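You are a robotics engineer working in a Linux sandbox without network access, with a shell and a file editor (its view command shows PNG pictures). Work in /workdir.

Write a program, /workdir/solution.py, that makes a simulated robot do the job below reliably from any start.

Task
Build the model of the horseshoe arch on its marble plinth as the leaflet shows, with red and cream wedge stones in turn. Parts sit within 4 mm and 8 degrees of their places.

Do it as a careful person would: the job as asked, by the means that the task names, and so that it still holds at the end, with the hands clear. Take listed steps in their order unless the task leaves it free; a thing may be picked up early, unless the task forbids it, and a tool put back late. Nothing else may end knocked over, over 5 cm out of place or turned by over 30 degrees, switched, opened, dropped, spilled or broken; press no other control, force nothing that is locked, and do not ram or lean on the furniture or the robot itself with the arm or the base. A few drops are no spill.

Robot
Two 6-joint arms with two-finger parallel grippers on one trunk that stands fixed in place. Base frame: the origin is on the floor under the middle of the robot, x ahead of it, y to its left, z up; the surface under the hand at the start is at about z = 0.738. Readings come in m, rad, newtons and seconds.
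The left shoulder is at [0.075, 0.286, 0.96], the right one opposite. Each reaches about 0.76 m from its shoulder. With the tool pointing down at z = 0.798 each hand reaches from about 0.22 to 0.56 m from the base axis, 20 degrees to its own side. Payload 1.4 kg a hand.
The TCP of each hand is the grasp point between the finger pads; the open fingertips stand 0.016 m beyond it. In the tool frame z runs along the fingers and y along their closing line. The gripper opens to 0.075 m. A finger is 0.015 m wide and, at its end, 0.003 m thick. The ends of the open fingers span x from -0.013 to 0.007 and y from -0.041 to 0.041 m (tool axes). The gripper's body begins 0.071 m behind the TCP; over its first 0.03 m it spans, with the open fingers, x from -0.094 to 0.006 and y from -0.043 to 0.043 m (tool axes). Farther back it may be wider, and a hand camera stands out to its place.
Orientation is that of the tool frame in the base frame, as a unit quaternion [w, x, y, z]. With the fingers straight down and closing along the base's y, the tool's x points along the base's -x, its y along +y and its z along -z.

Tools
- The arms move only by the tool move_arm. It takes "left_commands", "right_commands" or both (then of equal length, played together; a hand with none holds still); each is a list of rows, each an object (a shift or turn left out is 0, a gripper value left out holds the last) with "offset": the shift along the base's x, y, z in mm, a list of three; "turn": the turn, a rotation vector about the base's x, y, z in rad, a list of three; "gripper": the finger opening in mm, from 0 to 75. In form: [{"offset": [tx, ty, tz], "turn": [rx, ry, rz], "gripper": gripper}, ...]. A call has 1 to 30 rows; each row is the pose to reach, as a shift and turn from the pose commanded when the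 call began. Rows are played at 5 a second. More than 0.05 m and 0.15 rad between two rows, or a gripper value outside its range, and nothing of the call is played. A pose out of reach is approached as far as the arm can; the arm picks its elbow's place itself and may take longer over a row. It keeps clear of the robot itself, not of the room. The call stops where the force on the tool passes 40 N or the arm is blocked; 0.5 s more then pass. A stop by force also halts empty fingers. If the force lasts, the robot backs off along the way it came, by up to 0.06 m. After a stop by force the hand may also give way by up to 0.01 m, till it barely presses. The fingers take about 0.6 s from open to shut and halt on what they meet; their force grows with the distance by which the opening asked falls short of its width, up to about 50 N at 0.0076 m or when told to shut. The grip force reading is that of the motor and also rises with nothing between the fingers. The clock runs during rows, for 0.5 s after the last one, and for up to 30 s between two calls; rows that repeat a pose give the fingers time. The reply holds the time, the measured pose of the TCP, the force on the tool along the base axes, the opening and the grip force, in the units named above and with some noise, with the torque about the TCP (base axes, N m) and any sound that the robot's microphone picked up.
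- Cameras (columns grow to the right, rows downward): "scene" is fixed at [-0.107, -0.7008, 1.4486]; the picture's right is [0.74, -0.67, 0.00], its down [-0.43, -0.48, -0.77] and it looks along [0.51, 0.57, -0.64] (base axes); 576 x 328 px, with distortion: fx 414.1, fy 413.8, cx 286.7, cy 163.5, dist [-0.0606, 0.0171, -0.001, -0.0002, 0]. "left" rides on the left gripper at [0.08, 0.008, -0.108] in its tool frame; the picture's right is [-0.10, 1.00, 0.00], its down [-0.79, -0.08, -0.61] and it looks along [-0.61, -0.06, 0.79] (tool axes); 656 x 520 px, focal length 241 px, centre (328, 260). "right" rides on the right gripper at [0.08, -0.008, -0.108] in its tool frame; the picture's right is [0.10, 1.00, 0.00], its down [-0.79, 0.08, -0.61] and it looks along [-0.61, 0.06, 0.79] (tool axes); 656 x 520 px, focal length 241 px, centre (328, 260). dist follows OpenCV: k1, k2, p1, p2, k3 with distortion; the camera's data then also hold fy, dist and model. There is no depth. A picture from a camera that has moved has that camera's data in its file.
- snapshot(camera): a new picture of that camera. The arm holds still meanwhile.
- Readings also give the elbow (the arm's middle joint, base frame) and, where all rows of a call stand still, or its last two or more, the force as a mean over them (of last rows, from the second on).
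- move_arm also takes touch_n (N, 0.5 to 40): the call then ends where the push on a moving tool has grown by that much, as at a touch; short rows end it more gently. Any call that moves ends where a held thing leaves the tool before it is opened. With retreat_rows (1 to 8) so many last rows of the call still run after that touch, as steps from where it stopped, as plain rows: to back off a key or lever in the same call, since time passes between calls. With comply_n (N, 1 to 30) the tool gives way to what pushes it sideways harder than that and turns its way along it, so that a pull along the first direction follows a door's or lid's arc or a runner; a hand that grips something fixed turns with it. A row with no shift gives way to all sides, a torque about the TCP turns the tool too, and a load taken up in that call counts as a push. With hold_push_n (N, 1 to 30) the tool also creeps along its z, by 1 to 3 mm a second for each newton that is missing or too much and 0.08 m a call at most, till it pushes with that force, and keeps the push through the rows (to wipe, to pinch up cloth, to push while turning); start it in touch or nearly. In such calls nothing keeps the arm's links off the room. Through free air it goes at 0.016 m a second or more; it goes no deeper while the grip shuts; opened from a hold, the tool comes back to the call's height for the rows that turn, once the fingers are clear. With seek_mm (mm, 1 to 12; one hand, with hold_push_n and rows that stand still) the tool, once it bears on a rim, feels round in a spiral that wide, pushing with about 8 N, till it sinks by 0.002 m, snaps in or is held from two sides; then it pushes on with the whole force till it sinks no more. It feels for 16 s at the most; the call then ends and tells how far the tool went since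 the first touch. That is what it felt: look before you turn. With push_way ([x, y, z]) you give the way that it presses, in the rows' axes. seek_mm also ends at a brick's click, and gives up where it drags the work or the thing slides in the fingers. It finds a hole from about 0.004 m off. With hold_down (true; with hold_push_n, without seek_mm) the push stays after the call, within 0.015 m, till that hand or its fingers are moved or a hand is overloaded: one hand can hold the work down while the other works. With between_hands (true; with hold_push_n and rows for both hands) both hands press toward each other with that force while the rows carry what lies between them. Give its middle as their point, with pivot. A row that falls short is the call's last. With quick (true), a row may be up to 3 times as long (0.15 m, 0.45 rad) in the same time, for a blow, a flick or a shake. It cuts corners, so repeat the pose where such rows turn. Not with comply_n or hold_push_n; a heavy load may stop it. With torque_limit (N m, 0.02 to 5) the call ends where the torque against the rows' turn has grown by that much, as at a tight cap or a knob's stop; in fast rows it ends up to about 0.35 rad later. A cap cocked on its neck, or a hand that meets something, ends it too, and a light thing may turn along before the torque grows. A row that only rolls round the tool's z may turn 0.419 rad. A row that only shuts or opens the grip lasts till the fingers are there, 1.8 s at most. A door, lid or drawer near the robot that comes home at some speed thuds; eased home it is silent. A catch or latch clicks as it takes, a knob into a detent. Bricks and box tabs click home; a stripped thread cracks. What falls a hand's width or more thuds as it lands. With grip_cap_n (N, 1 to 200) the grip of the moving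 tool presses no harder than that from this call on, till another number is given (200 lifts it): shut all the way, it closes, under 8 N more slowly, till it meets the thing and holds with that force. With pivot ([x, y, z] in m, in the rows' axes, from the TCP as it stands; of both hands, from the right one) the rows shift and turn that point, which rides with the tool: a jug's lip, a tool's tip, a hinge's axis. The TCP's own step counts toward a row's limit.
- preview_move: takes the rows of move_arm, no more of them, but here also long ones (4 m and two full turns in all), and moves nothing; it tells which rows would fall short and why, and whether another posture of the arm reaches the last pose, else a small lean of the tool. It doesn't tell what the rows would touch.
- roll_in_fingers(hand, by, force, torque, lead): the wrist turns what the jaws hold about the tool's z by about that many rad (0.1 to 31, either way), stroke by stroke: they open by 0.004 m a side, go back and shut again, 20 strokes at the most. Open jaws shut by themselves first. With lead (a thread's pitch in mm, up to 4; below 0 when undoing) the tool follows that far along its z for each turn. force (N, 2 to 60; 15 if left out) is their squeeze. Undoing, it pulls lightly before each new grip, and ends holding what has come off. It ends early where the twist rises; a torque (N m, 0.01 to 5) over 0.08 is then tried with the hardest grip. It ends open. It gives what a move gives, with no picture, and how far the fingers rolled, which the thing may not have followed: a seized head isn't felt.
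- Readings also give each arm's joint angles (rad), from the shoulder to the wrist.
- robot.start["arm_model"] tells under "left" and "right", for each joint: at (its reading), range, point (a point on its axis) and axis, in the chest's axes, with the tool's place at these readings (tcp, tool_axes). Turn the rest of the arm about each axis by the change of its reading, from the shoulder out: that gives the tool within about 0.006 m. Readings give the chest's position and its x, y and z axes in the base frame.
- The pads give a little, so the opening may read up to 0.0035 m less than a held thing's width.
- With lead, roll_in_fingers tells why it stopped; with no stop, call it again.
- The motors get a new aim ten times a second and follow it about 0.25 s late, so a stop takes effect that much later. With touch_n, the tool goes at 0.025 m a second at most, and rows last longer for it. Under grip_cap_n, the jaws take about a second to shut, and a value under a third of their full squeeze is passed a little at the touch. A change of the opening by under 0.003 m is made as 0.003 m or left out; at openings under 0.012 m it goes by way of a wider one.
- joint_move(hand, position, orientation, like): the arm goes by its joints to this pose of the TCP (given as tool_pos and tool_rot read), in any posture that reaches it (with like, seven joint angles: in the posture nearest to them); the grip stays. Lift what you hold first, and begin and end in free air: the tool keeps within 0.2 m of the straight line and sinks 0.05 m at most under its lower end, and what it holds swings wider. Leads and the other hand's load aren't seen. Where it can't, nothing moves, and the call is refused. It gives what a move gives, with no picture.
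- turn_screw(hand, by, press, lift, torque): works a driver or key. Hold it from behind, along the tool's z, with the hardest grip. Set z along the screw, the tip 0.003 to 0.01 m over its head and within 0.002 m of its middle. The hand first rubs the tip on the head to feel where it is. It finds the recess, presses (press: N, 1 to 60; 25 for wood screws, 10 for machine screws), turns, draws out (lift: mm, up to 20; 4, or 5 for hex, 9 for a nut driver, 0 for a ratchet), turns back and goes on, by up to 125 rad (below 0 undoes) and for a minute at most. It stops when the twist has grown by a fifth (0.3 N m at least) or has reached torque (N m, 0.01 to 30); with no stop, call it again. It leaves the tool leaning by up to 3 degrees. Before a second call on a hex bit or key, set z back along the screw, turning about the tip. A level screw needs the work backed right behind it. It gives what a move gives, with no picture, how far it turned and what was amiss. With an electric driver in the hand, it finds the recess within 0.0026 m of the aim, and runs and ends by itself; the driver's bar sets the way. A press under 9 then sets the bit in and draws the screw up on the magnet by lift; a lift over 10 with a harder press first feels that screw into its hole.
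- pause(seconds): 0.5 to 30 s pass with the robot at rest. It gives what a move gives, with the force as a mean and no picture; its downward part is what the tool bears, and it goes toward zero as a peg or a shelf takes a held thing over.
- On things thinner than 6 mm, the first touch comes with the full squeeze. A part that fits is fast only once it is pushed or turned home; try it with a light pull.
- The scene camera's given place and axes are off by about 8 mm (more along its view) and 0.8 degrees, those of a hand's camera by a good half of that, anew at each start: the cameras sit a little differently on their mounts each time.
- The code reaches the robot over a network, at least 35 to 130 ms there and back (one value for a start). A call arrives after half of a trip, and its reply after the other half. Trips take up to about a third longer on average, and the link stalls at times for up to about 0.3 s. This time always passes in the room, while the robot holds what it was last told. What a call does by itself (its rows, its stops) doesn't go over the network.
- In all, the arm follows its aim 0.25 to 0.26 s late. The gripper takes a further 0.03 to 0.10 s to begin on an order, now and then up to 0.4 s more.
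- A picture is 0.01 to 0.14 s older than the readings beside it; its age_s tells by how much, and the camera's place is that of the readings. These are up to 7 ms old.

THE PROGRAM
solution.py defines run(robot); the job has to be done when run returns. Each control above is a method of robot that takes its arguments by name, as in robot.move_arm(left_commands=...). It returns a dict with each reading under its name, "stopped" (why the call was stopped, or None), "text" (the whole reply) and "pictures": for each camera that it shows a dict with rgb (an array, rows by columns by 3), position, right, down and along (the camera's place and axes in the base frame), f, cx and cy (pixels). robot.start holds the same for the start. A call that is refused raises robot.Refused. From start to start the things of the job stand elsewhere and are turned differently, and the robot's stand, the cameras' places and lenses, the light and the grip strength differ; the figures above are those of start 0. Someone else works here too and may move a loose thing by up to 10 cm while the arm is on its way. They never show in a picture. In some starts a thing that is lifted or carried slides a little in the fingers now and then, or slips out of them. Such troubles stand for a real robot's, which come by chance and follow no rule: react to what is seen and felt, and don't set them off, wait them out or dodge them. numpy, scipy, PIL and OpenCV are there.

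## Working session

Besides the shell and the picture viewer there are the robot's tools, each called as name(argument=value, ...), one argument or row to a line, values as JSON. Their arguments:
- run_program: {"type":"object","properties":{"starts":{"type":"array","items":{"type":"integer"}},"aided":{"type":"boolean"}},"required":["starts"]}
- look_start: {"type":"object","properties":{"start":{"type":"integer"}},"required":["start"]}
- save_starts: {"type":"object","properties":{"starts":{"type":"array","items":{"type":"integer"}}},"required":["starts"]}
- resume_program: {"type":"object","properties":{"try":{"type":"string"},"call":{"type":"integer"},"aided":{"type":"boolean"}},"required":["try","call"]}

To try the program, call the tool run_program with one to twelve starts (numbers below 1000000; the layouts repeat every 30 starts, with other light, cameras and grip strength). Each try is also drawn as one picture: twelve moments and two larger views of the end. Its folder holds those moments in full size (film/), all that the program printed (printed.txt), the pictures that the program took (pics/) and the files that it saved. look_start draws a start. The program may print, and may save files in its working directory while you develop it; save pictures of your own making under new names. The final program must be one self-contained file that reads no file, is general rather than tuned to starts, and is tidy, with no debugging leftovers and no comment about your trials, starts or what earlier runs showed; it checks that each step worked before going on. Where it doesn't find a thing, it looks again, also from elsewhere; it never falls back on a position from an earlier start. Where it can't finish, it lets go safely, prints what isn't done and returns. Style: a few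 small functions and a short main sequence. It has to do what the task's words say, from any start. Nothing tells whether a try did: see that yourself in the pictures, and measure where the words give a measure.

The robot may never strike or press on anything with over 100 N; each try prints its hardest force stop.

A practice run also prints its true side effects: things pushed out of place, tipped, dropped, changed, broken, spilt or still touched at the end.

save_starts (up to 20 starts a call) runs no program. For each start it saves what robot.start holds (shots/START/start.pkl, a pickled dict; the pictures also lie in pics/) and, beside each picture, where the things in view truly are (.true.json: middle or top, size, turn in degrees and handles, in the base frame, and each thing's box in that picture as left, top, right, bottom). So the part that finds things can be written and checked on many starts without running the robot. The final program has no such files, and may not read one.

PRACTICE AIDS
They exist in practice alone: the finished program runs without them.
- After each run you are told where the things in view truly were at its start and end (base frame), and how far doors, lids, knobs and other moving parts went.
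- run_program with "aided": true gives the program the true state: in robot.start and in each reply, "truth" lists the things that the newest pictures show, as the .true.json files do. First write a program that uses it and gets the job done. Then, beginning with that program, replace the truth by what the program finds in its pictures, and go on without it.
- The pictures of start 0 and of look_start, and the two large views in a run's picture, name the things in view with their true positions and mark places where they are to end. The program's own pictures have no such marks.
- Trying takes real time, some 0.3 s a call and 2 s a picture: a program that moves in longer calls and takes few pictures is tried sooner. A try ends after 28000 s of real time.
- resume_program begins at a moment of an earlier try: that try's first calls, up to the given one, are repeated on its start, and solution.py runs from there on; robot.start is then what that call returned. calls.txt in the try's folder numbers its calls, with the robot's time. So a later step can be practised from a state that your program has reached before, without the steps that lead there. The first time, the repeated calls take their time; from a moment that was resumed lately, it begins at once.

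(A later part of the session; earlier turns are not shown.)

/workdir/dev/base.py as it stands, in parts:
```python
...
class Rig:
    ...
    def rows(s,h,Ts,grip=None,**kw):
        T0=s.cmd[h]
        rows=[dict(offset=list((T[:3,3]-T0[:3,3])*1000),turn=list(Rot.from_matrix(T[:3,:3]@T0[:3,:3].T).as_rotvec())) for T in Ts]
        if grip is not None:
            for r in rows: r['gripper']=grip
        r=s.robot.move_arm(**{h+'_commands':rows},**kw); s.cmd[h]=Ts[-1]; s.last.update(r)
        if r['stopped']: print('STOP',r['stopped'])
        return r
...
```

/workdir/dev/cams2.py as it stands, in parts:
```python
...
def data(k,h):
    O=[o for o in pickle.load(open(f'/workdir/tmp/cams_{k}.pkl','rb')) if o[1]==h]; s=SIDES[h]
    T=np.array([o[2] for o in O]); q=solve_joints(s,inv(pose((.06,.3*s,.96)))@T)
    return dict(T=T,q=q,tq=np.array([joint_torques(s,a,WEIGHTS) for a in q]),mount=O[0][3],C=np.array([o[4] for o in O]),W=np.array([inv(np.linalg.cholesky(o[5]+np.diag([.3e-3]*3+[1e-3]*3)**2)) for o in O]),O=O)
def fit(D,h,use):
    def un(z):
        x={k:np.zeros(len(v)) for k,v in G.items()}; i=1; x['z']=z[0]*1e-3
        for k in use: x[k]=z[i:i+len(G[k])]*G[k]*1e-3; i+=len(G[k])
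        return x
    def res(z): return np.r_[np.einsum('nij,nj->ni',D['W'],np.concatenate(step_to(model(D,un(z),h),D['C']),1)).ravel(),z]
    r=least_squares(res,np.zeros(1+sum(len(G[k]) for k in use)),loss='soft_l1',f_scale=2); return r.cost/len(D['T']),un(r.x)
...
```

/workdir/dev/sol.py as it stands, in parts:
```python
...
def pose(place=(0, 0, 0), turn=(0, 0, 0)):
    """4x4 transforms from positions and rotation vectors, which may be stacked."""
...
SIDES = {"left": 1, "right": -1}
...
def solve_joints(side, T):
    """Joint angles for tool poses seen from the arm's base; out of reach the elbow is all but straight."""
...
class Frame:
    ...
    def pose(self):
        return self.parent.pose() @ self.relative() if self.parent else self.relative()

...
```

```bash
cd /workdir/dev && export OMP_NUM_THREADS=1 && cat > cams6.py <<'E'
from cams2 import *
for k,h in ((83,'right'),(75,'left')):
    D=data(k,h); far=D['q'][:,2]<np.radians(50)
    c,x=fit({a:(v[~far] if a in('T','q','tq','C','W') else v) for a,v in D.items()},h,'off cam bxyz brot'.split()); s=SIDES[h]
    q=solve_joints(s,inv(pose((.06,.3*s,.96)))@D['C']@inv(D['mount']@pose(x['cam'][:3],x['cam'][3:]))); last=0; rows=[]
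    for i in range(len(q)):
        if norm(D['q'][i]-last)>.35: last=D['q'][i]; rows.append(i)
    rows.sort(key=lambda i:D['q'][i,2])
    for i in rows[:6]+rows[6::4]: print(k,D['O'][i][0],*['%4.0f'%v for v in (q-D['q'])[i]*1e3],'|',*['%.0f'%v for v in np.degrees(D['q'][i])])
E
python cams6.py
```

```text
83 177   -8  -48  109 -122   26  -48 | 5 76 31 74 39 -83
83 238   -3  -63  135 -135   32  -42 | 17 74 36 46 43 -50
83 237    4  -58   89  -90   38  -28 | 9 51 43 73 64 -9
83 41   32  -73  110 -108   37  -19 | 32 41 53 67 83 -8
83 109   28  -83  130 -127   33  -21 | 27 44 53 75 65 -57
83 278   41  -54   95 -110   28  -20 | 57 61 53 66 86 -29
83 45   34  -74  110 -108   37  -19 | 32 40 54 67 83 -8
83 274   20  -80  139 -137   21  -34 | 6 57 62 62 87 -22
83 7   55  -36   26  -58   45    1 | 45 10 72 77 95 9
83 8   12  -72   71  -74   21  -39 | -3 15 81 75 89 8
83 256   56  -41   30  -54   55   -9 | 46 3 89 50 100 9
83 160   38  -54   70  -90   26  -13 | 25 34 104 46 87 -83
75 23   -2   95 -156  144   13   26 | 22 49 33 78 77 -6
75 26  -19   74 -123  134   11   19 | 35 58 61 22 78 -17
75 91   -1   89 -149  137   15   23 | 5 53 64 55 66 99
75 314   -8   71  -94  100   20   17 | 11 27 68 74 49 -80
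75 4    3   70  -91   91   17   34 | -1 27 70 78 53 -33
75 53    6   78 -133  133   17   41 | -7 51 70 31 91 1
75 381  -48    8   13   21  -15  -40 | 54 5 71 78 120 22
75 22  -15   61  -98  117    8   17 | 29 51 77 12 84 -8
75 84  -16   62  -72   84    6   14 | 21 23 79 56 95 16
75 294   14   58 -101  111   18   46 | -22 46 88 38 64 98
75 303   -1   58  -90  109   19   31 | 4 33 100 33 90 2
75 257   -2   70 -111  117   12   10 | 4 33 100 32 90 2
75 274  -43   22    4    7  -10  -27 | 59 1 108 36 140 25
75 142  -48   -1   34  -27  -25  -61 | 60 1 109 35 141 24
75 310  -45   21    7    0  -13  -32 | 61 0 109 33 142 24
75 246  -45   23    6   -1  -12  -31 | 61 -0 110 33 143 24
75 382  -51    3   29  -29  -29  -63 | 62 -1 111 32 145 23
75 247  -44   28    2   22  -26  -10 | 60 -8 119 16 130 10
75 384  -65   55   -6   29  -51  -18 | 23 -37 125 35 88 3
75 81   26   54  -50   64   21   59 | -27 5 135 20 80 -32
```

```bash
cd /workdir/dev; wc -l src/*; cat src/10_geometry.py src/20_parts.py
```

```text
  160 src/10_geometry.py
  239 src/20_parts.py
  287 src/30_belief.py
  354 src/40_finding.py
  342 src/50_planning.py
  581 src/60_acting.py
 1963 total
"""Builds the model of the horseshoe arch on its plinth.

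The hand cameras match edge models of the parts to the pictures.  One Kalman filter holds
the poses of all things together with the errors of the arms.  Each part is then carried to
its seat, if need be by way of a free spot on the table, and every step is checked by sight.
Lengths are in metres, except in the tables of shapes, which are in millimetres.
"""
from copy import copy
from itertools import product

import cv2
import numpy as np
from numpy.linalg import inv, norm
from scipy.spatial import ConvexHull, cKDTree
from scipy.spatial.transform import Rotation

MM = 0.001
TABLE = 0.738  # The world frame is tied to the table top; the arms' height above it is estimated.
X, Y, Z = np.eye(3)
RANDOM = np.random.default_rng(0)


class Setback(Exception):
    """A step did not work; the scene has to be looked at and planned anew."""


# ---------------------------------------------------------------- geometry

def pose(place=(0, 0, 0), turn=(0, 0, 0)):
    """4x4 transforms from positions and rotation vectors, which may be stacked."""
    place, turn = np.broadcast_arrays(np.asarray(place, float), np.asarray(turn, float))
    T = np.zeros(place.shape[:-1] + (4, 4))
    matrices = Rotation.from_rotvec(turn.reshape(-1, 3).copy()).as_matrix()
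    T[..., :3, :3], T[..., :3, 3], T[..., 3, 3] = matrices.reshape(place.shape + (3,)), place, 1
    return T


def spins(axis, count, span=2 * np.pi):
    return pose(turn=np.outer(np.arange(count) * span / count, axis))


def apply(T, points):
    return np.asarray(points) @ np.swapaxes(T[..., :3, :3], -1, -2) + (
        T[:3, 3] if T.ndim == 2 else T[..., None, :3, 3])


def moved(T, shift, turn=(0, 0, 0)):
    """T shifted, and turned about its own origin, along the axes of its parent."""
    result = pose(turn=turn) @ T + pose(shift) - np.eye(4)
    result[..., :3, 3] = T[..., :3, 3] + shift
    return result


def step_to(A, B):
    """The shift and turn that take pose A to pose B."""
    turn = Rotation.from_matrix(B[..., :3, :3] @ np.swapaxes(A[..., :3, :3], -1, -2))
    return B[..., :3, 3] - A[..., :3, 3], turn.as_rotvec()


def unit(v):
    return v / np.maximum(norm(v, axis=-1, keepdims=True), 1e-12)


def turn_onto(a, b):
    """The shortest turn that takes direction a to direction b."""
    axis = np.cross(a, b)
    return unit(axis if norm(axis) > 1e-9 else Y) * np.arctan2(norm(axis), np.dot(a, b))


def grid(*axes):
    return np.stack(np.meshgrid(*axes, indexing="ij"), -1).reshape(-1, len(axes)).astype(float)


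def span(reach, step):
    return np.arange(-round(reach / step), round(reach / step) + 1) * step


# ---------------------------------------------------------------- shapes

def lathe(profile, x=0, sides=36):
    """The rings of a round body with the given (radius, height) profile."""
    a = np.arange(sides) * 2 * np.pi / sides
    return np.array([np.c_[x + r * np.cos(a), r * np.sin(a), 0 * a + z] for r, z in profile]) * MM


def prism(profile, front, back):
    """The two rings of a prism with the given (x, z) profile."""
    x, z = np.array(profile, float).T
    return np.array([np.c_[x, 0 * x + y, z] for y in (front, back)]) * MM


def box(x, y, z):
    return prism([(x[0], z[0]), (x[1], z[0]), (x[1], z[1]), (x[0], z[1])], *y)


def body_edges(rings):
    """Each edge of a body as its two ends and the normals of the faces that meet there."""
    ahead, axis = np.roll(rings, -1, 1), unit(rings[-1].mean(0) - rings[0].mean(0))
    sense = np.sign(np.cross(rings[0], ahead[0]).sum(0) @ axis)
    walls = sense * unit(np.cross(ahead[:-1] - rings[:-1], rings[1:] - rings[:-1]))
    cap = np.broadcast_to(axis, walls[:1].shape)
    faces = np.concatenate([-cap, walls, cap])
    around = np.stack([rings, ahead, faces[:-1], faces[1:]], 2)
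    along = np.stack([rings[:-1], rings[1:], walls, np.roll(walls, 1, 1)], 2)
    return np.concatenate([around, along]).reshape(-1, 4, 3)


def line_on(points, normal):
    """The edges of a line that is drawn on a face."""
    normals = np.broadcast_to(normal, points[1:].shape)
    return np.stack([points[:-1], points[1:], normals, normals], 1)


def skin(corners, spacing):
    """Points spread over the convex hull of the corners."""
    triangles = corners[ConvexHull(corners).simplices]
    areas = norm(np.cross(*np.swapaxes(triangles[:, 1:] - triangles[:, :1], 0, 1)), axis=1)
    picks = RANDOM.choice(len(areas), int(areas.sum() / spacing ** 2), p=areas / areas.sum())
    return np.einsum("ij,ijk->ik", RANDOM.dirichlet([1, 1, 1], len(picks)), triangles[picks])


class Shape:
    """Points on the edges of a thing, and the convex pieces that it fills."""

    def __init__(self, bodies, lines=(), pieces=None, spacing=3 * MM):
        edges = np.concatenate([body_edges(body) for body in bodies] + list(lines))
        counts = np.ceil(norm(edges[:, 1] - edges[:, 0], axis=1) / spacing).astype(int)
        share = np.concatenate([(np.arange(n) + 0.5) / n for n in counts])[:, None]
        edges = np.repeat(edges, counts, 0)
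        self.points = edges[:, 0] * (1 - share) + edges[:, 1] * share
        self.tangents, self.normals = unit(edges[:, 1] - edges[:, 0]), edges[:, 2:]
        fold = (edges[:, 2] * edges[:, 3]).sum(1)
        self.sharp = (fold < 0.9) | (fold > 0.99999)
        self.pieces = [piece.reshape(-1, 3) for piece in pieces or bodies]
        self.planes = [np.unique(ConvexHull(p).equations.round(6), axis=0) for p in self.pieces]
        self.corners = np.concatenate(self.pieces)
        self.skin = np.concatenate([self.points] + [skin(p, spacing) for p in self.pieces])
        self.middle = (self.points.min(0) + self.points.max(0)) / 2
        self.radius = norm(self.corners - self.middle, axis=1).max()

    def hides(self, eye, points, margin):
        """Which of the points this shape, grown by the margin, hides from the eye."""
        rays = points - eye
        nearest = np.clip(rays @ (self.middle - eye) / (rays * rays).sum(1), 0, 1)
        close = norm(eye + rays * nearest[:, None] - self.middle, axis=1) < self.radius + margin
        hidden = np.zeros(len(points), bool)
        for planes in self.planes if close.any() else ():
            slope = rays[close] @ planes[:, :3].T + 1e-12
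            cut = (margin - planes[:, :3] @ eye - planes[:, 3]) / slope
            enters = np.where(slope < 0, cut, 0).max(1).clip(min=0)
            hidden[close] |= enters < np.where(slope > 0, cut, 1).min(1).clip(max=1)
        return hidden

    def edges_seen(self, eye):
        """Indices of the edge points that show from the eye."""
        facing = np.einsum("ijk,ik->ij", self.normals, unit(eye - self.points))
        seen = np.flatnonzero((facing.prod(1) < 0) | self.sharp & (facing.min(1) > 0.12))
        return seen[~self.hides(eye, self.points[seen], -0.4 * MM)]


# ---------------------------------------------------------------- the kit

ROD_X, ROD_TOP, PLINTH_TOP = 72, 160, 22
ARCH_CENTRE, STONE_RADIUS = 27.5, 74.1  # above the tympanum's foot; of a wedge's middle
PINCH = np.array([-0.5, 0, 11]) * MM  # the point of the tool frame that is put on a part's grip
POINTING_DOWN = pose(turn=np.pi * Y)


class Kind:
    """A kind of thing: its shape and colour, how it can lie and how it can be held.

    weight: in newtons
    likes:  turns that leave it looking the same
    downs:  its directions that can point down on the table, the usual one first
    steady: in how many of these it can be set down
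    grips:  (point between the pads, closing direction, width, cost); those that cost
            2 or more only serve to bring it to a better place on the table
    """

    def __init__(self, name, shape, colour="pale", likes=spins(Z, 1), downs=(-Z,), steady=1, grips=(), weight=0):
        self.name, self.shape, self.colour, self.likes, self.weight = name, shape, colour, likes, weight
        self.round, self.steady = len(likes) > 2, steady
        self.clearness = {"teal": 0.75, "black": 0.9}.get(colour, 1)  # dark things show fewer edges
        self.rests = [self.resting(unit(np.array(down, float))) for down in downs]
        grasps = [(pose(np.multiply(point, MM), turn_onto(Y, closing)) @ lean @ POINTING_DOWN
                   @ flip @ pose(-PINCH), width * MM, cost)
                  for point, closing, width, cost in grips
                  for lean, flip in product(spins(Y, 60), spins(Z, 1 if len(likes) > 1 else 2))]
        self.grasps, self.widths, self.costs = (np.array([g[i] for g in grasps]) for i in range(3))

    def offset(self, A, B):
        """The distance and the angle between two poses of it, as far as they can be told apart."""
        angle = (norm(turn_onto(A[:3, 2], B[:3, 2])) if self.round
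                 else norm(step_to(A @ self.likes, B)[1], axis=1).min())
        return norm(apply(A, self.shape.middle) - apply(B, self.shape.middle)), angle

    def near(self, A, B, distance, angle):
        return np.all(np.less(self.offset(A, B), (distance, angle)))

    def held_by(self, grasp, width):
        """This kind with one more grasp: the one by which a hand holds it now."""
        closing = np.abs(self.grasps[self.costs < 2, :3, 1] @ grasp[:3, 1]).max()
        kind = copy(self)
        kind.grasps, kind.widths = np.r_[self.grasps, [grasp]], np.r_[self.widths, width]
        kind.costs = np.r_[self.costs, 1.5 if self.round or closing > 0.985 else 3]
        return kind

    def resting(self, down):
        """The pose in which it lies on the table over the origin with that direction down."""
        T = pose(turn=turn_onto(down, -Z))
        x, y, _ = apply(T, self.shape.middle)
        return moved(T, [-x, -y, TABLE - apply(T, self.shape.corners)[:, 2].min()])


def bore(height):
    rims = lathe([(3.3, 0), (3.3, height)], sides=16)
    return [line_on(np.r_[rim, rim[:1]], normal) for rim, normal in zip(rims, (-Z, Z))]


def turned_part(name, profile, width, heights, downs, steady, weight):
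    grips = [((0, 0, z), Y, width, 0.1 * i) for i, z in enumerate(heights)]
    shape = Shape([lathe(profile)], bore(profile[-1][1]))
    return Kind(name, shape, likes=spins(Z, 24), downs=downs, steady=steady, grips=grips, weight=weight)


def springer():
    side = np.array([(23, 0), (23, 36), (-16.4, 36), (-16.9, 29), (-18.3, 22), (-20.7, 15),
                     (-24, 8), (-32, 8), (-32, 0)])
    pieces = [prism(side[i], -15, 15) for i in ([0, 1, 2, 4], [0, 4, 6], [0, 6, 7, 8])]
    grips = [((1, 0, 20), Y, 30, 0), ((2, 0, 28), Y, 30, 0.3), ((3, 0, 31), X, 40.5, 1.5)]
    return Kind("springer block", Shape([prism(side, -15, 15)], bore(36), pieces),
                downs=(-Z, X, Z, Y, -Y, (-28, 0, 15.6)), steady=5, grips=grips, weight=1.05)


def tympanum():
    def disc(radius):
        low = np.arcsin(ARCH_CENTRE / radius)
        a = np.linspace(-low, np.pi + low, 40)
        return np.c_[radius * np.cos(a), ARCH_CENTRE + radius * np.sin(a)]

    bodies = [prism(disc(61.4), -18.45, -15.9), prism(disc(55), -15.9, 15.9),
              prism(disc(61.4), 15.9, 18.45)]
    borders = [line_on(ring, face) for ring, face in zip(prism(disc(56.7), -18.45, 18.45), (-Y, Y))]
    grips = [((0, 0, 58), Y, 36.9, 0), ((0, 0, 70), Y, 36.9, 0.4)]
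    return Kind("tympanum panel", Shape(bodies, borders), "teal", spins(Z, 2), (-Z, Y), grips=grips, weight=1.87)


def wedge(name, colour):
    side = [(-9.4, -19.45), (9.4, -19.45), (16.3, 19.45), (-16.3, 19.45)]
    grips = [((0, 0, 4), Y, 30, 0), ((0, 0, 9), Y, 30, 0.2)]
    for s in (1, -1):
        grips += [((5 * s, 0, 11), Y, 30, 0.5), ((8 * s, 0, 14), Y, 30, 1), ((3 * s, 0, 0), Z, 38.9, 2),
                  ((3 * s, 0, 0), -Z, 38.9, 2)]
    return Kind(name, Shape([prism(side, -15, 15)]), colour, spins(Z, 2),
                ((38.9, 0, -6.9), -Z, Y, Z), steady=4, grips=grips, weight=0.68)


FOOT = turned_part("column foot", [(19.6, 0), (19.6, 7.6), (14.5, 16)], 38.5, (7.5, 8.7, 9.8), (-Z, Z, X), 3, 0.46)
SHAFT = turned_part("column shaft", [(11.8, 0), (11.8, 70)], 24, (53, 60), (-Z, X), 2, 0.8)
CAPITAL = turned_part("column capital", [(13.8, 0), (20.75, 12.7), (20.75, 24)], 41, (15, 18),
                      (-Z, Z, X, (12.7, 0, -6.95)), 3, 0.65)
SPRINGER, TYMPANUM = springer(), tympanum()
RED, CREAM = wedge("red wedge stone", "red"), wedge("cream wedge stone", "pale")
STONES = (RED, CREAM)
STOCK = {TYMPANUM: 1, FOOT: 2, SHAFT: 2, CAPITAL: 2, SPRINGER: 2, RED: 5, CREAM: 4}
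PLINTH = Kind("marble plinth", colour="black", likes=spins(Z, 2), shape=Shape(
    [box((-129.7, 129.7), (-49.3, 49.3), (0, 21))]  # the bevel makes it look lower than it is
    + [lathe([(3, 21), (3, ROD_TOP - 4), (1, ROD_TOP)], x, 16) for x in (ROD_X, -ROD_X)]))
ROD = Kind("rod", PLINTH.shape, likes=spins(Z, 24),
           grips=[((0, 0, z), Y, 16, z / 40) for z in (35, 45, 55, 65, 75, 88)])
OUTER_FACE = Kind("outer face of a stone", RED.shape, likes=spins(Z, 2), grips=[((0, 0, 26), Y, 0, 0)])
LEAFLET = Kind("leaflet", Shape(
    [], [line_on(np.array([(-97, -210.4, 5), (-97, 210.4, 5), (53.7, 210.4, 265.6),
                           (53.7, -210.4, 265.6), (-97, -210.4, 5)]) * MM, (-0.75 ** 0.5, 0, 0.5))],
    [prism([(-97, 0), (-97, 5), (53.7, 265.6), (97, 0)], -210.4, 210.4)], spacing=8 * MM))


class Seat:
    """A part's place in the plinth's frame, and the ways to bring it there.

    ways:   the part's shifts from the seat on arrival, while aiming and at release, and a cost
    doubts: how far it may shift and turn along its own axes once it is let go, and if it is knocked
    slack:  how far short of the release it may stop and still end up in its place
    low:    whether it is a stone's seat that can be reached by a level push
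    """

    def __init__(self, kind, place, turn, ways, doubts, slack, low=False):
        self.kind, self.local = kind, pose(np.multiply(place, MM), turn)
        self.ways = [(np.array(shifts) * MM, cost) for shifts, cost in ways]
        self.doubts, self.slack, self.low = np.array(doubts), slack * MM, low

    def rests_on(self, other):
        (x, _, z), (other_x, _, other_z) = self.local[:3, 3], other.local[:3, 3]
        return z > other_z and x * other_x >= 0


def rod_seat(kind, side, z):
    above = (ROD_TOP + 5 - z) * Z
    gaps = (2, 20, 35, 48, 60) if kind is FOOT else (1,)  # the rod may bar the palm
    ways = [([above + 12 * Z, above, gap * Z], 0.03 * gap) for gap in gaps]
    doubts = np.multiply([(0.2, 0.2, 0.3, 3, 3, 20), (0.3, 0.3, 2, 5, 5, 200), (0.3, 0.3, 8, 5, 5, 700)],
                         (1, 1, 1, 1, 1, not kind.round))
    return Seat(kind, (side * ROD_X, 0, z), (side < 0) * np.pi * Z, ways, doubts, 4 if kind.round else 2.5)


def stone_seat(kind, lean, centre):
    out = np.array([np.sin(lean), 0, np.cos(lean)])
    up = np.sign(lean) * np.cross(out, Y)
    steep, level = abs(lean) < 0.5, abs(lean) > 1.2
    gap, slack = (3, 2) if steep else (-1, 2.3) if level else (0.3, 1.3)  # a steep stone slides home by itself
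    last = [11 * out + 3 * up, gap * out + 0.8 * up]
    ways = [([14 * out + rise * Z, *last], cost) for rise, cost in ((30 if steep else 16, 0), (8, 1))]
    doubts = [(0.7, 0.5, 1.5, 25, 8, 5), (2, 1, 6, 150, 20, 10), (2, 7, 8, 350, 20, 20)]
    return Seat(kind, centre * Z + STONE_RADIUS * out, lean * Y, ways, doubts, slack, abs(lean) > 0.9)


def building_steps():
    """The seats in the leaflet's order; those of one step may be filled in any order."""
    steps, z = [], PLINTH_TOP
    for kind, height in ((FOOT, 16), (SHAFT, 70), (CAPITAL, 24), (SPRINGER, 8)):
        steps.append([rod_seat(kind, side, z) for side in (1, -1)])
        z += height
    doubts = [(0.6, 0.6, 0.4, 4, 4, 12), (1.5, 2.5, 1.5, 12, 12, 35)]
    steps.append([Seat(TYMPANUM, z * Z, 0 * Z, [([44 * Z, 33 * Z, 0 * Z], 0)], doubts, 2.5)])
    for i, kind in enumerate((RED, CREAM, RED, CREAM, RED)):
        steps.append([stone_seat(kind, np.radians(lean), z + ARCH_CENTRE)
                      for lean in sorted({80 - 20 * i, 20 * i - 80}, reverse=True)])
    return steps


# ---------------------------------------------------------------- the robot's build

SIDES = {"left": 1, "right": -1}
LOWEST = np.array([-2.583, -1.535, 0.35, -1.535, 0.035, -2.059])
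HIGHEST = np.array([3.019, 2.059, 3.054, 1.535, 3.106, 2.059])
SHOULDER, UPPER_ARM, FOREARM, CROOK, WRIST = 0.02, 0.264, 0.25224, 0.24018, 0.074
TCP = np.array([0.044, 0, 0.1663])
WEIGHTS = [(1, (0, 0, 0.13), 13.7), (2, (-0.05, 0, 0.12), 9.3), (3, (-0.03, 0, 0.06), 4.4),
           (4, (0, 0, 0.035), 3.9), (5, (0, 0, 0.08), 5.9)]  # link, where its weight acts, and N
GIVE = np.array([0, 0.55, 0.55, 6, 6, 0]) * 1e-3  # rad per N m that the motors do not see
STIFFNESS = np.array([80, 80, 80, 10, 10, 10])  # N m per rad that a motor trails its command
OPEN = 75 * MM
FINGER_SIDE = np.array([(5.5, 16, 3.5), (-6, 16, 3.5), (-18, 3, 4), (-35, -15, 6), (-51, -28, 8),
                        (-95, -51, 10), (-95, -70, 20), (5.5, -70, 26), (5.5, -46, 25)])  # x, z, thick
FINGERS = {s: Shape([prism(FINGER_SIDE[:, :2], 0, s * FINGER_SIDE[:, 2])], spacing=0.02)
           for s in (1, -1)}
PALM = Shape([box((-94, 12), (-65, 65), (-200, -66))], spacing=0.02)
FINGER_OUTLINE = np.array([(4, 59.8, -42.1), (4, 46.1, -9.4), (5, 40.6, 16.5), (5, 37.8, 15.6),
                           (-6, 37.9, 16.5), (-18, 38, 3.7), (-48, 40.4, -26.5)]) * MM
OPEN_HAND = Kind("open hand", Shape(
    [], [line_on(FINGER_OUTLINE * (1, s, 1), X) for s in (1, -1)], PALM.pieces[:1], 2 * MM))


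def link_poses(side, q):
    """The poses of the six links and of the tool, seen from the arm's base."""
    places = [(0, 0, 0), SHOULDER * X, UPPER_ARM * Z, (-0.06, 0, 0.245), WRIST * Z, (0, 0, 0), TCP]
    angles = (q - np.pi / 2 * np.eye(6)[4]) @ np.eye(6, 7)
    links = pose(places, joint_axes(side) * angles[..., None])
    for i in range(1, 7):
        links[..., i, :, :] = links[..., i - 1, :, :] @ links[..., i, :, :]
    return links


def joint_axes(side):
    return np.array([-side * Z, Y, Y, Y, -side * X, -side * Z, 0 * Z])


def solve_joints(side, T):
    """Joint angles for tool poses seen from the arm's base; out of reach the elbow is all but straight."""
    x, z = T[..., :3, 0], T[..., :3, 2]
    wrist = T[..., :3, 3] - T[..., :3, :3] @ TCP
    heading = np.arctan2(wrist[..., 1], wrist[..., 0])
    c, s = np.cos(heading), np.sin(heading)
    pitch = np.arctan2(z[..., 0] * c + z[..., 1] * s, z[..., 2]) % (2 * np.pi)
    swing = np.arcsin(np.clip(z[..., 1] * c - z[..., 0] * s, -1, 1))
    out = np.hypot(wrist[..., 0], wrist[..., 1]) - SHOULDER - WRIST * np.sin(pitch)
    up = wrist[..., 2] - WRIST * np.cos(pitch)
    stretch = (out ** 2 + up ** 2 - UPPER_ARM ** 2 - FOREARM ** 2) / (2 * UPPER_ARM * FOREARM)
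    elbow = np.arccos(np.clip(stretch, -1, np.cos(0.06)))
    lift = np.arctan2(out, up) - np.arctan2(FOREARM * np.sin(elbow), UPPER_ARM + FOREARM * np.cos(elbow))
    unrolled = np.stack([np.cos(pitch) * c, np.cos(pitch) * s, -np.sin(pitch)], -1)
    roll = np.arctan2((np.cross(unrolled, x) * z).sum(-1), (unrolled * x).sum(-1))
    return np.stack([-side * heading, lift, elbow + CROOK, pitch - lift - elbow - CROOK,
                     np.pi / 2 + side * swing, -side * roll], -1)


def joint_torques(side, q, weights):
    links = link_poses(side, q)
    axes = np.einsum("ijk,ik->ij", links[:6, :3, :3], joint_axes(side)[:6])
    return sum((np.cross(apply(links[i], centre) - links[:6, :3, 3], -weight * Z) * axes).sum(1) * (np.arange(6) <= i)
               for i, centre, weight in weights)


def sag(side, q):
    """How far the arm's weight bends each joint beyond its reading."""
    torque = joint_torques(side, q, WEIGHTS)
    return torque * GIVE + 0.002 * np.tanh(torque / 0.05)
```

```bash
cd /workdir/dev; cat src/30_belief.py
```

```text
# ---------------------------------------------------------------- what is known, and how well

class Belief:
    """One Gaussian over the errors of everything that is estimated, in slots of six."""

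    def __init__(self, slots=56):
        self.mean, self.cov = np.zeros(6 * slots), np.zeros((6 * slots, 6 * slots))
        self.free = list(np.arange(6 * slots).reshape(-1, 6))

    def claim(self, sigma=0):
        slot = self.free.pop(0)
        self.reset(slot, sigma)
        return slot

    def release(self, slot):
        self.reset(slot, 0)
        self.free.append(slot)

    def reset(self, slot, sigma):
        self.mean[slot] = self.cov[slot] = self.cov[:, slot] = 0
        self.loosen(slot, sigma)

    def loosen(self, slot, sigma):
        """Adds doubt, given in mm and mrad."""
        self.cov[slot, slot] += (np.asarray(sigma) * 1e-3) ** 2

    def root(self):
        """A matrix that turns unit noise into errors with this covariance."""
        used = np.flatnonzero(self.cov.diagonal())
        values, vectors = np.linalg.eigh(self.cov[np.ix_(used, used)])
        root = np.zeros((len(self.mean), len(used)))
        root[used] = vectors * np.sqrt(values.clip(min=0))
        return root


class Frame:
    """An estimated pose that rides on a parent; with no parent it stands in the world."""

    def __init__(self, belief, local, sigma, parent=None):
        self.belief, self.slot = belief, belief.claim()
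        self.attach(parent, local, sigma)

    def attach(self, parent, local, sigma, hinge=None):
        """The errors count along and about the axes of the hinge, a pose in the parent's frame."""
        self.parent, self.hinge = parent, pose(local[:3, 3]) if hinge is None else hinge
        self.local = inv(self.hinge) @ local
        self.belief.reset(self.slot, sigma)

    def relative(self):
        return self.hinge @ pose(*self.belief.mean[self.slot].reshape(2, 3)) @ self.local

    def pose(self):
        return self.parent.pose() @ self.relative() if self.parent else self.relative()

    def motion(self):
        """The world twist (shift, turn) of this frame for each number in the belief."""
        hinge = self.parent.pose() @ self.hinge if self.parent else self.hinge
        J = self.parent.motion() if self.parent else np.zeros((6, len(self.belief.mean)))
        J[:3, self.slot[:3]] = J[3:, self.slot[3:]] = hinge[:3, :3]
        J[:3, self.slot[3:]] = np.cross(hinge[:3, 3], hinge[:3, :3].T).T
        return J


class Thing(Frame):
    def __init__(self, belief, kind, local, sigma, parent=None):
        super().__init__(belief, local, sigma, parent)
        self.kind = kind
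        self.seat, self.astray, self.pushes = None, False, 0  # astray: found to be off its seat
        self.match, self.share = None, 0  # how well and how much of it the last picture showed
        self.judged_from = np.inf  # the distance from which its kind was last told
        self.seen_from = []

    def middle(self):
        return apply(self.pose(), self.kind.shape.middle)

    def shows(self):
        return self.share > 0.3 and (self.match or 0) > GOOD_MATCH

    def amiss(self):
        return self.share > 0.5 and (self.match or 0) < FAIR_MATCH

    def in_place(self):
        """Whether it is near enough to its seat; the depth, which pictures tell worst, counts least.

        A stone that a push can still set right is held to a stricter measure.
        """
        shift = apply(self.relative() - self.seat.local, self.kind.shape.middle) * (1, 0.4, 0.9)
        angle = self.kind.offset(self.relative(), self.seat.local)[1]
        limit = (2.2, 2.8, 3.1)[self.pushes] if self.stands_out() else 2.9
        return norm(shift) < limit * MM and angle < (0.09 if self.kind is SPRINGER else 0.12)

    def stands_out(self):
        """Whether it is a low stone that a push toward the panel would bring nearer to its seat."""
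        return self.seat.low and self.pushes < 3 and 1.5 * MM < (inv(self.seat.local) @ self.relative())[2, 3] < 0.012

    def confirmed(self):
        return bool(self.seat) or any(norm(eye - self.seen_from[0]) > 0.04 for eye in self.seen_from)


def camera_pose(picture):
    axes = np.column_stack([picture[axis] for axis in ("right", "down", "along")])
    return pose(picture["position"], Rotation.from_matrix(axes).as_rotvec())


def tool_pose(reply, hand):
    turn = Rotation.from_quat(np.roll(reply[hand + "_tool_rot"], -1))
    return pose(reply[hand + "_tool_pos"], turn.as_rotvec())


class ArmModel:
    """Where an arm and its camera truly are, given the readings."""

    def __init__(self, belief, hand, start):
        self.belief, self.hand, self.side = belief, hand, SIDES[hand]
        self.socket = pose((0.06, 0.3 * self.side, 0.96))
        self.base = Frame(belief, self.socket, (4, 4, 10, 10, 10, 10))
        self.offsets, self.slack = belief.claim(25), belief.claim()
        self.mount = inv(tool_pose(start, hand)) @ camera_pose(start["pictures"][hand])
        self.camera = Frame(belief, self.mount, (3.5, 3.5, 3.5, 5, 5, 5), self)
        self.outline = Thing(belief, OPEN_HAND, np.eye(4), (0.1, 0.1, 0.1, 1, 1, 1), self)
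        self.width = start[hand + "_width"]
        self.read(tool_pose(start, hand))
        self.pictured_at, self.cache = self.q, (None, None)

    def read(self, tool):
        self.q = solve_joints(self.side, inv(self.socket) @ tool)

    def note_picture(self, picture):
        """Takes the posture from a picture; the play and the small errors are new each time."""
        self.read(camera_pose(picture) @ inv(self.mount))
        self.belief.reset(self.slack, (2, 1, 1, 1.3, 1.3, 1.5))
        travel, self.pictured_at = np.sqrt(norm(self.q - self.pictured_at)), self.q
        self.belief.loosen(self.offsets, 0.4 * travel)
        self.belief.loosen(self.base.slot, 0.15 * travel)

    def rough(self):
        """Whether no picture has told the arm's errors yet."""
        J = self.camera.motion()[3:5]
        return np.trace(J @ self.belief.cov @ J.T) > 0.02 ** 2

    def links(self, q):
        bent = q + sag(self.side, q.reshape(-1, 6)[-1]) + self.belief.mean[self.offsets]
        return self.base.pose() @ link_poses(self.side, bent)

    def links_now(self):
        key = self.q.tobytes() + self.belief.mean.tobytes()
        if key != self.cache[0]:
            self.cache = key, self.links(self.q + self.belief.mean[self.slack])
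        return self.cache[1]

    def pose(self):
        return self.links_now()[-1]

    def motion(self):
        J, links = self.base.motion(), self.links_now()[:6]
        axes = np.einsum("ijk,ik->ij", links[:, :3, :3], joint_axes(self.side)[:6])
        J[:, self.offsets] = J[:, self.slack] = np.c_[np.cross(links[:, :3, 3], axes), axes].T
        return J

    def joints_for(self, T):
        """The readings at which the tool truly has the poses T, the sag left aside."""
        return solve_joints(self.side, inv(self.base.pose()) @ T) - self.belief.mean[self.offsets]

    def blinds(self):
        """The shapes of the hand, with their poses, that block its own camera's view."""
        return [(PALM, self.pose())] + [
            (shape, self.pose() @ pose(s * self.width / 2 * Y)) for s, shape in FINGERS.items()]


# ---------------------------------------------------------------- pictures

CHANNELS = np.float32([[0.3, 0.59, 0.11], [0.8, -0.8, 0], [0.4, 0.4, -0.8]])


def sample(image, pixels, method=cv2.INTER_LINEAR, outside=0):
    pixels = pixels.astype(np.float32)
    return cv2.remap(image, pixels[..., 0], pixels[..., 1], method, borderValue=outside)


class View:
    """A picture of a hand camera, prepared for finding edges and colours in it."""

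    def __init__(self, picture, arm):
        self.arm, self.f = arm, picture["f"]
        self.centre = np.array([picture["cx"], picture["cy"]]) - 0.5
        rgb = cv2.GaussianBlur(np.float32(picture["rgb"]), (0, 0), 0.6)
        image = cv2.transform(rgb, CHANNELS)
        usual = np.median(image[:len(image) // 2, :, 0])
        gain, self.light = np.clip(130 / usual, 1, 2), image[..., 0] / usual
        self.slopes = [cv2.Sobel(image, -1, *way, scale=gain / 8) for way in ((1, 0), (0, 1))]
        self.redness = cv2.GaussianBlur(np.log((rgb[..., 0] + 10) / (rgb[..., 1] + 10)), (0, 0), 0.8)
        self.refresh()

    def refresh(self):
        self.camera = self.arm.camera.pose()
        self.eye = self.camera[:3, 3]

    def project(self, points):
        local = (points - self.eye) @ self.camera[:3, :3]
        return local[..., :2] / local[..., 2:].clip(min=1e-3) * self.f + self.centre

    def shows(self, points):
        return (np.abs(self.project(points) - self.centre) < self.centre - 5).all(-1)

    def within_range(self, points, share=1):
        """Whether points of the table are near and steep enough to tell parts apart there."""
        return norm(points - self.eye, axis=-1) < share * min(0.62, 2 * (self.eye[2] - TABLE))

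    def flow(self, points):
        """How the pixels of the points move for each of the six parts of a world twist."""
        local = (points - self.eye) @ self.camera[:3, :3]
        right_down, along = self.camera[:3, :2].T, self.camera[:3, 2]
        shift = (right_down - (local[:, :2] / local[:, 2:])[..., None] * along) * self.f / local[:, 2:, None]
        return np.concatenate([shift, np.cross(points[:, None], shift)], 2)

    def outline(self, shape, T, blinds, most):
        """Pixels, normals and flow of the edge points in sight, and the share that is in sight."""
        facing = shape.edges_seen(apply(inv(T), self.eye))
        seen = facing[self.shows(apply(T, shape.points[facing]))]
        for blind, back in blinds:
            margin = 0.3 * MM if blind in FINGERS.values() else -0.8 * MM  # parts that touch share their edges
            seen = seen[~blind.hides(apply(back, self.eye), apply(back @ T, shape.points[seen]), margin)]
        share = len(seen) / max(len(facing), 1)
        seen = seen[np.linspace(0, len(seen) - 1, min(len(seen), most)).astype(int)]
        points = apply(T, shape.points[seen])
        flow = self.flow(points)
        along = unit(np.einsum("ijk,ik->ij", flow[..., :3], shape.tangents[seen] @ T[:3, :3].T))
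        return self.project(points), along[:, ::-1] * (-1, 1), flow, share

    def slope_across(self, pixels, normals, method=cv2.INTER_CUBIC):
        return sum(sample(self.slopes[i], pixels, method) * normals[:, None, i, None] for i in (0, 1))

    def nearest_edges(self, pixels, normals, reach):
        """For each point, the distance along its normal to the likeliest edge, and its clearness."""
        steps = span(2.5 * reach + 1, 0.5)
        slope = self.slope_across(pixels[:, None] + normals[:, None] * steps[:, None], normals)
        size = norm(slope, axis=2)
        before, peak, after = size[:, :-2], size[:, 1:-1], size[:, 2:]
        offset = steps[1:-1] + 0.25 * (after - before) / np.maximum(2 * peak - before - after, 1e-6)
        offset += 0.16 * np.sign(slope[:, 1:-1, 0])  # blur pushes an edge toward its dark side
        clearness = np.where((peak >= before) & (peak > after), peak ** 2 / (peak ** 2 + 25), 0)
        best = np.arange(len(pixels)), (clearness * np.exp(-0.5 * (offset / reach) ** 2)
                                        * peak ** 0.3).argmax(1)
        return offset[best] * (clearness[best] > 0), clearness[best]

    def fit(self, pixels, normals, flow, weights, z, reaches):
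        """Moves the points, by flow @ z with z of unit prior, onto edges.

        Gives z, its information matrix, and how well an edge bears out each point.
        """
        across = np.einsum("ijk,ij->ik", flow, normals)
        for reach in reaches:
            offset, clearness = self.nearest_edges(pixels + flow @ z, normals, reach)
            wanted = offset + across @ z
            for _ in range(3):
                miss = (wanted - across @ z) / reach
                trust = weights * clearness / (1 + 2 * miss ** 2) ** 2 / (0.3 * reach) ** 2
                information = across.T * trust @ across + np.eye(len(z))
                z = np.linalg.solve(information, across.T @ (trust * wanted))
        return z, information, clearness * np.exp(-0.5 * ((wanted - across @ z) / 0.7) ** 2)

    def search(self, pixels, normals, flow, weights):
        """Like fit, for points that may be many pixels off: tries out the main ways to move."""
        thin = slice(None, None, len(pixels) // 250 + 1)
        pixels, normals, flow, weights = pixels[thin], normals[thin], flow[thin], weights[thin] * thin.step
        _, sizes, ways = np.linalg.svd(flow.reshape(-1, flow.shape[2]), full_matrices=False)
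        sizes, ways = sizes[:12] / np.sqrt(len(pixels)), ways[:12]
        if sizes[0] < 1.2:
            return np.zeros(flow.shape[2])
        flow = flow @ ways.T
        tries = RANDOM.normal(0, 1.3, (int(min(15 * np.prod(1 + sizes[:3]), 4000)), len(ways)))
        tries[:, 3:] = tries[0] = 0
        size = norm(self.slope_across(pixels[:, None] + np.swapaxes(flow @ tries.T, 1, 2), normals,
                                      cv2.INTER_LINEAR), axis=2)
        starts = [0, *np.argsort(-(size / (size + 8)).mean(0))[:10]]
        reaches = [r for r in (6, 6, 4, 4, 3, 2, 1.5, 1) if r < max(sizes[0], 3.5)]
        fits = [self.fit(pixels, normals, flow, weights, tries[i], reaches) for i in starts]
        return max(fits, key=lambda fit: fit[2].mean() - 0.002 * fit[0] @ fit[0])[0] @ ways


def match(normals, support):
    """How well an outline is borne out, with weight on the direction in which it is worst."""
    shares = (normals @ spins(Z, 6, np.pi)[:, :2, 0].T) ** 4
    by_direction = (support @ shares + 2 * support.mean()) / (shares.sum(0) + 2)
    return (support.mean() + by_direction.min()) / 2
```

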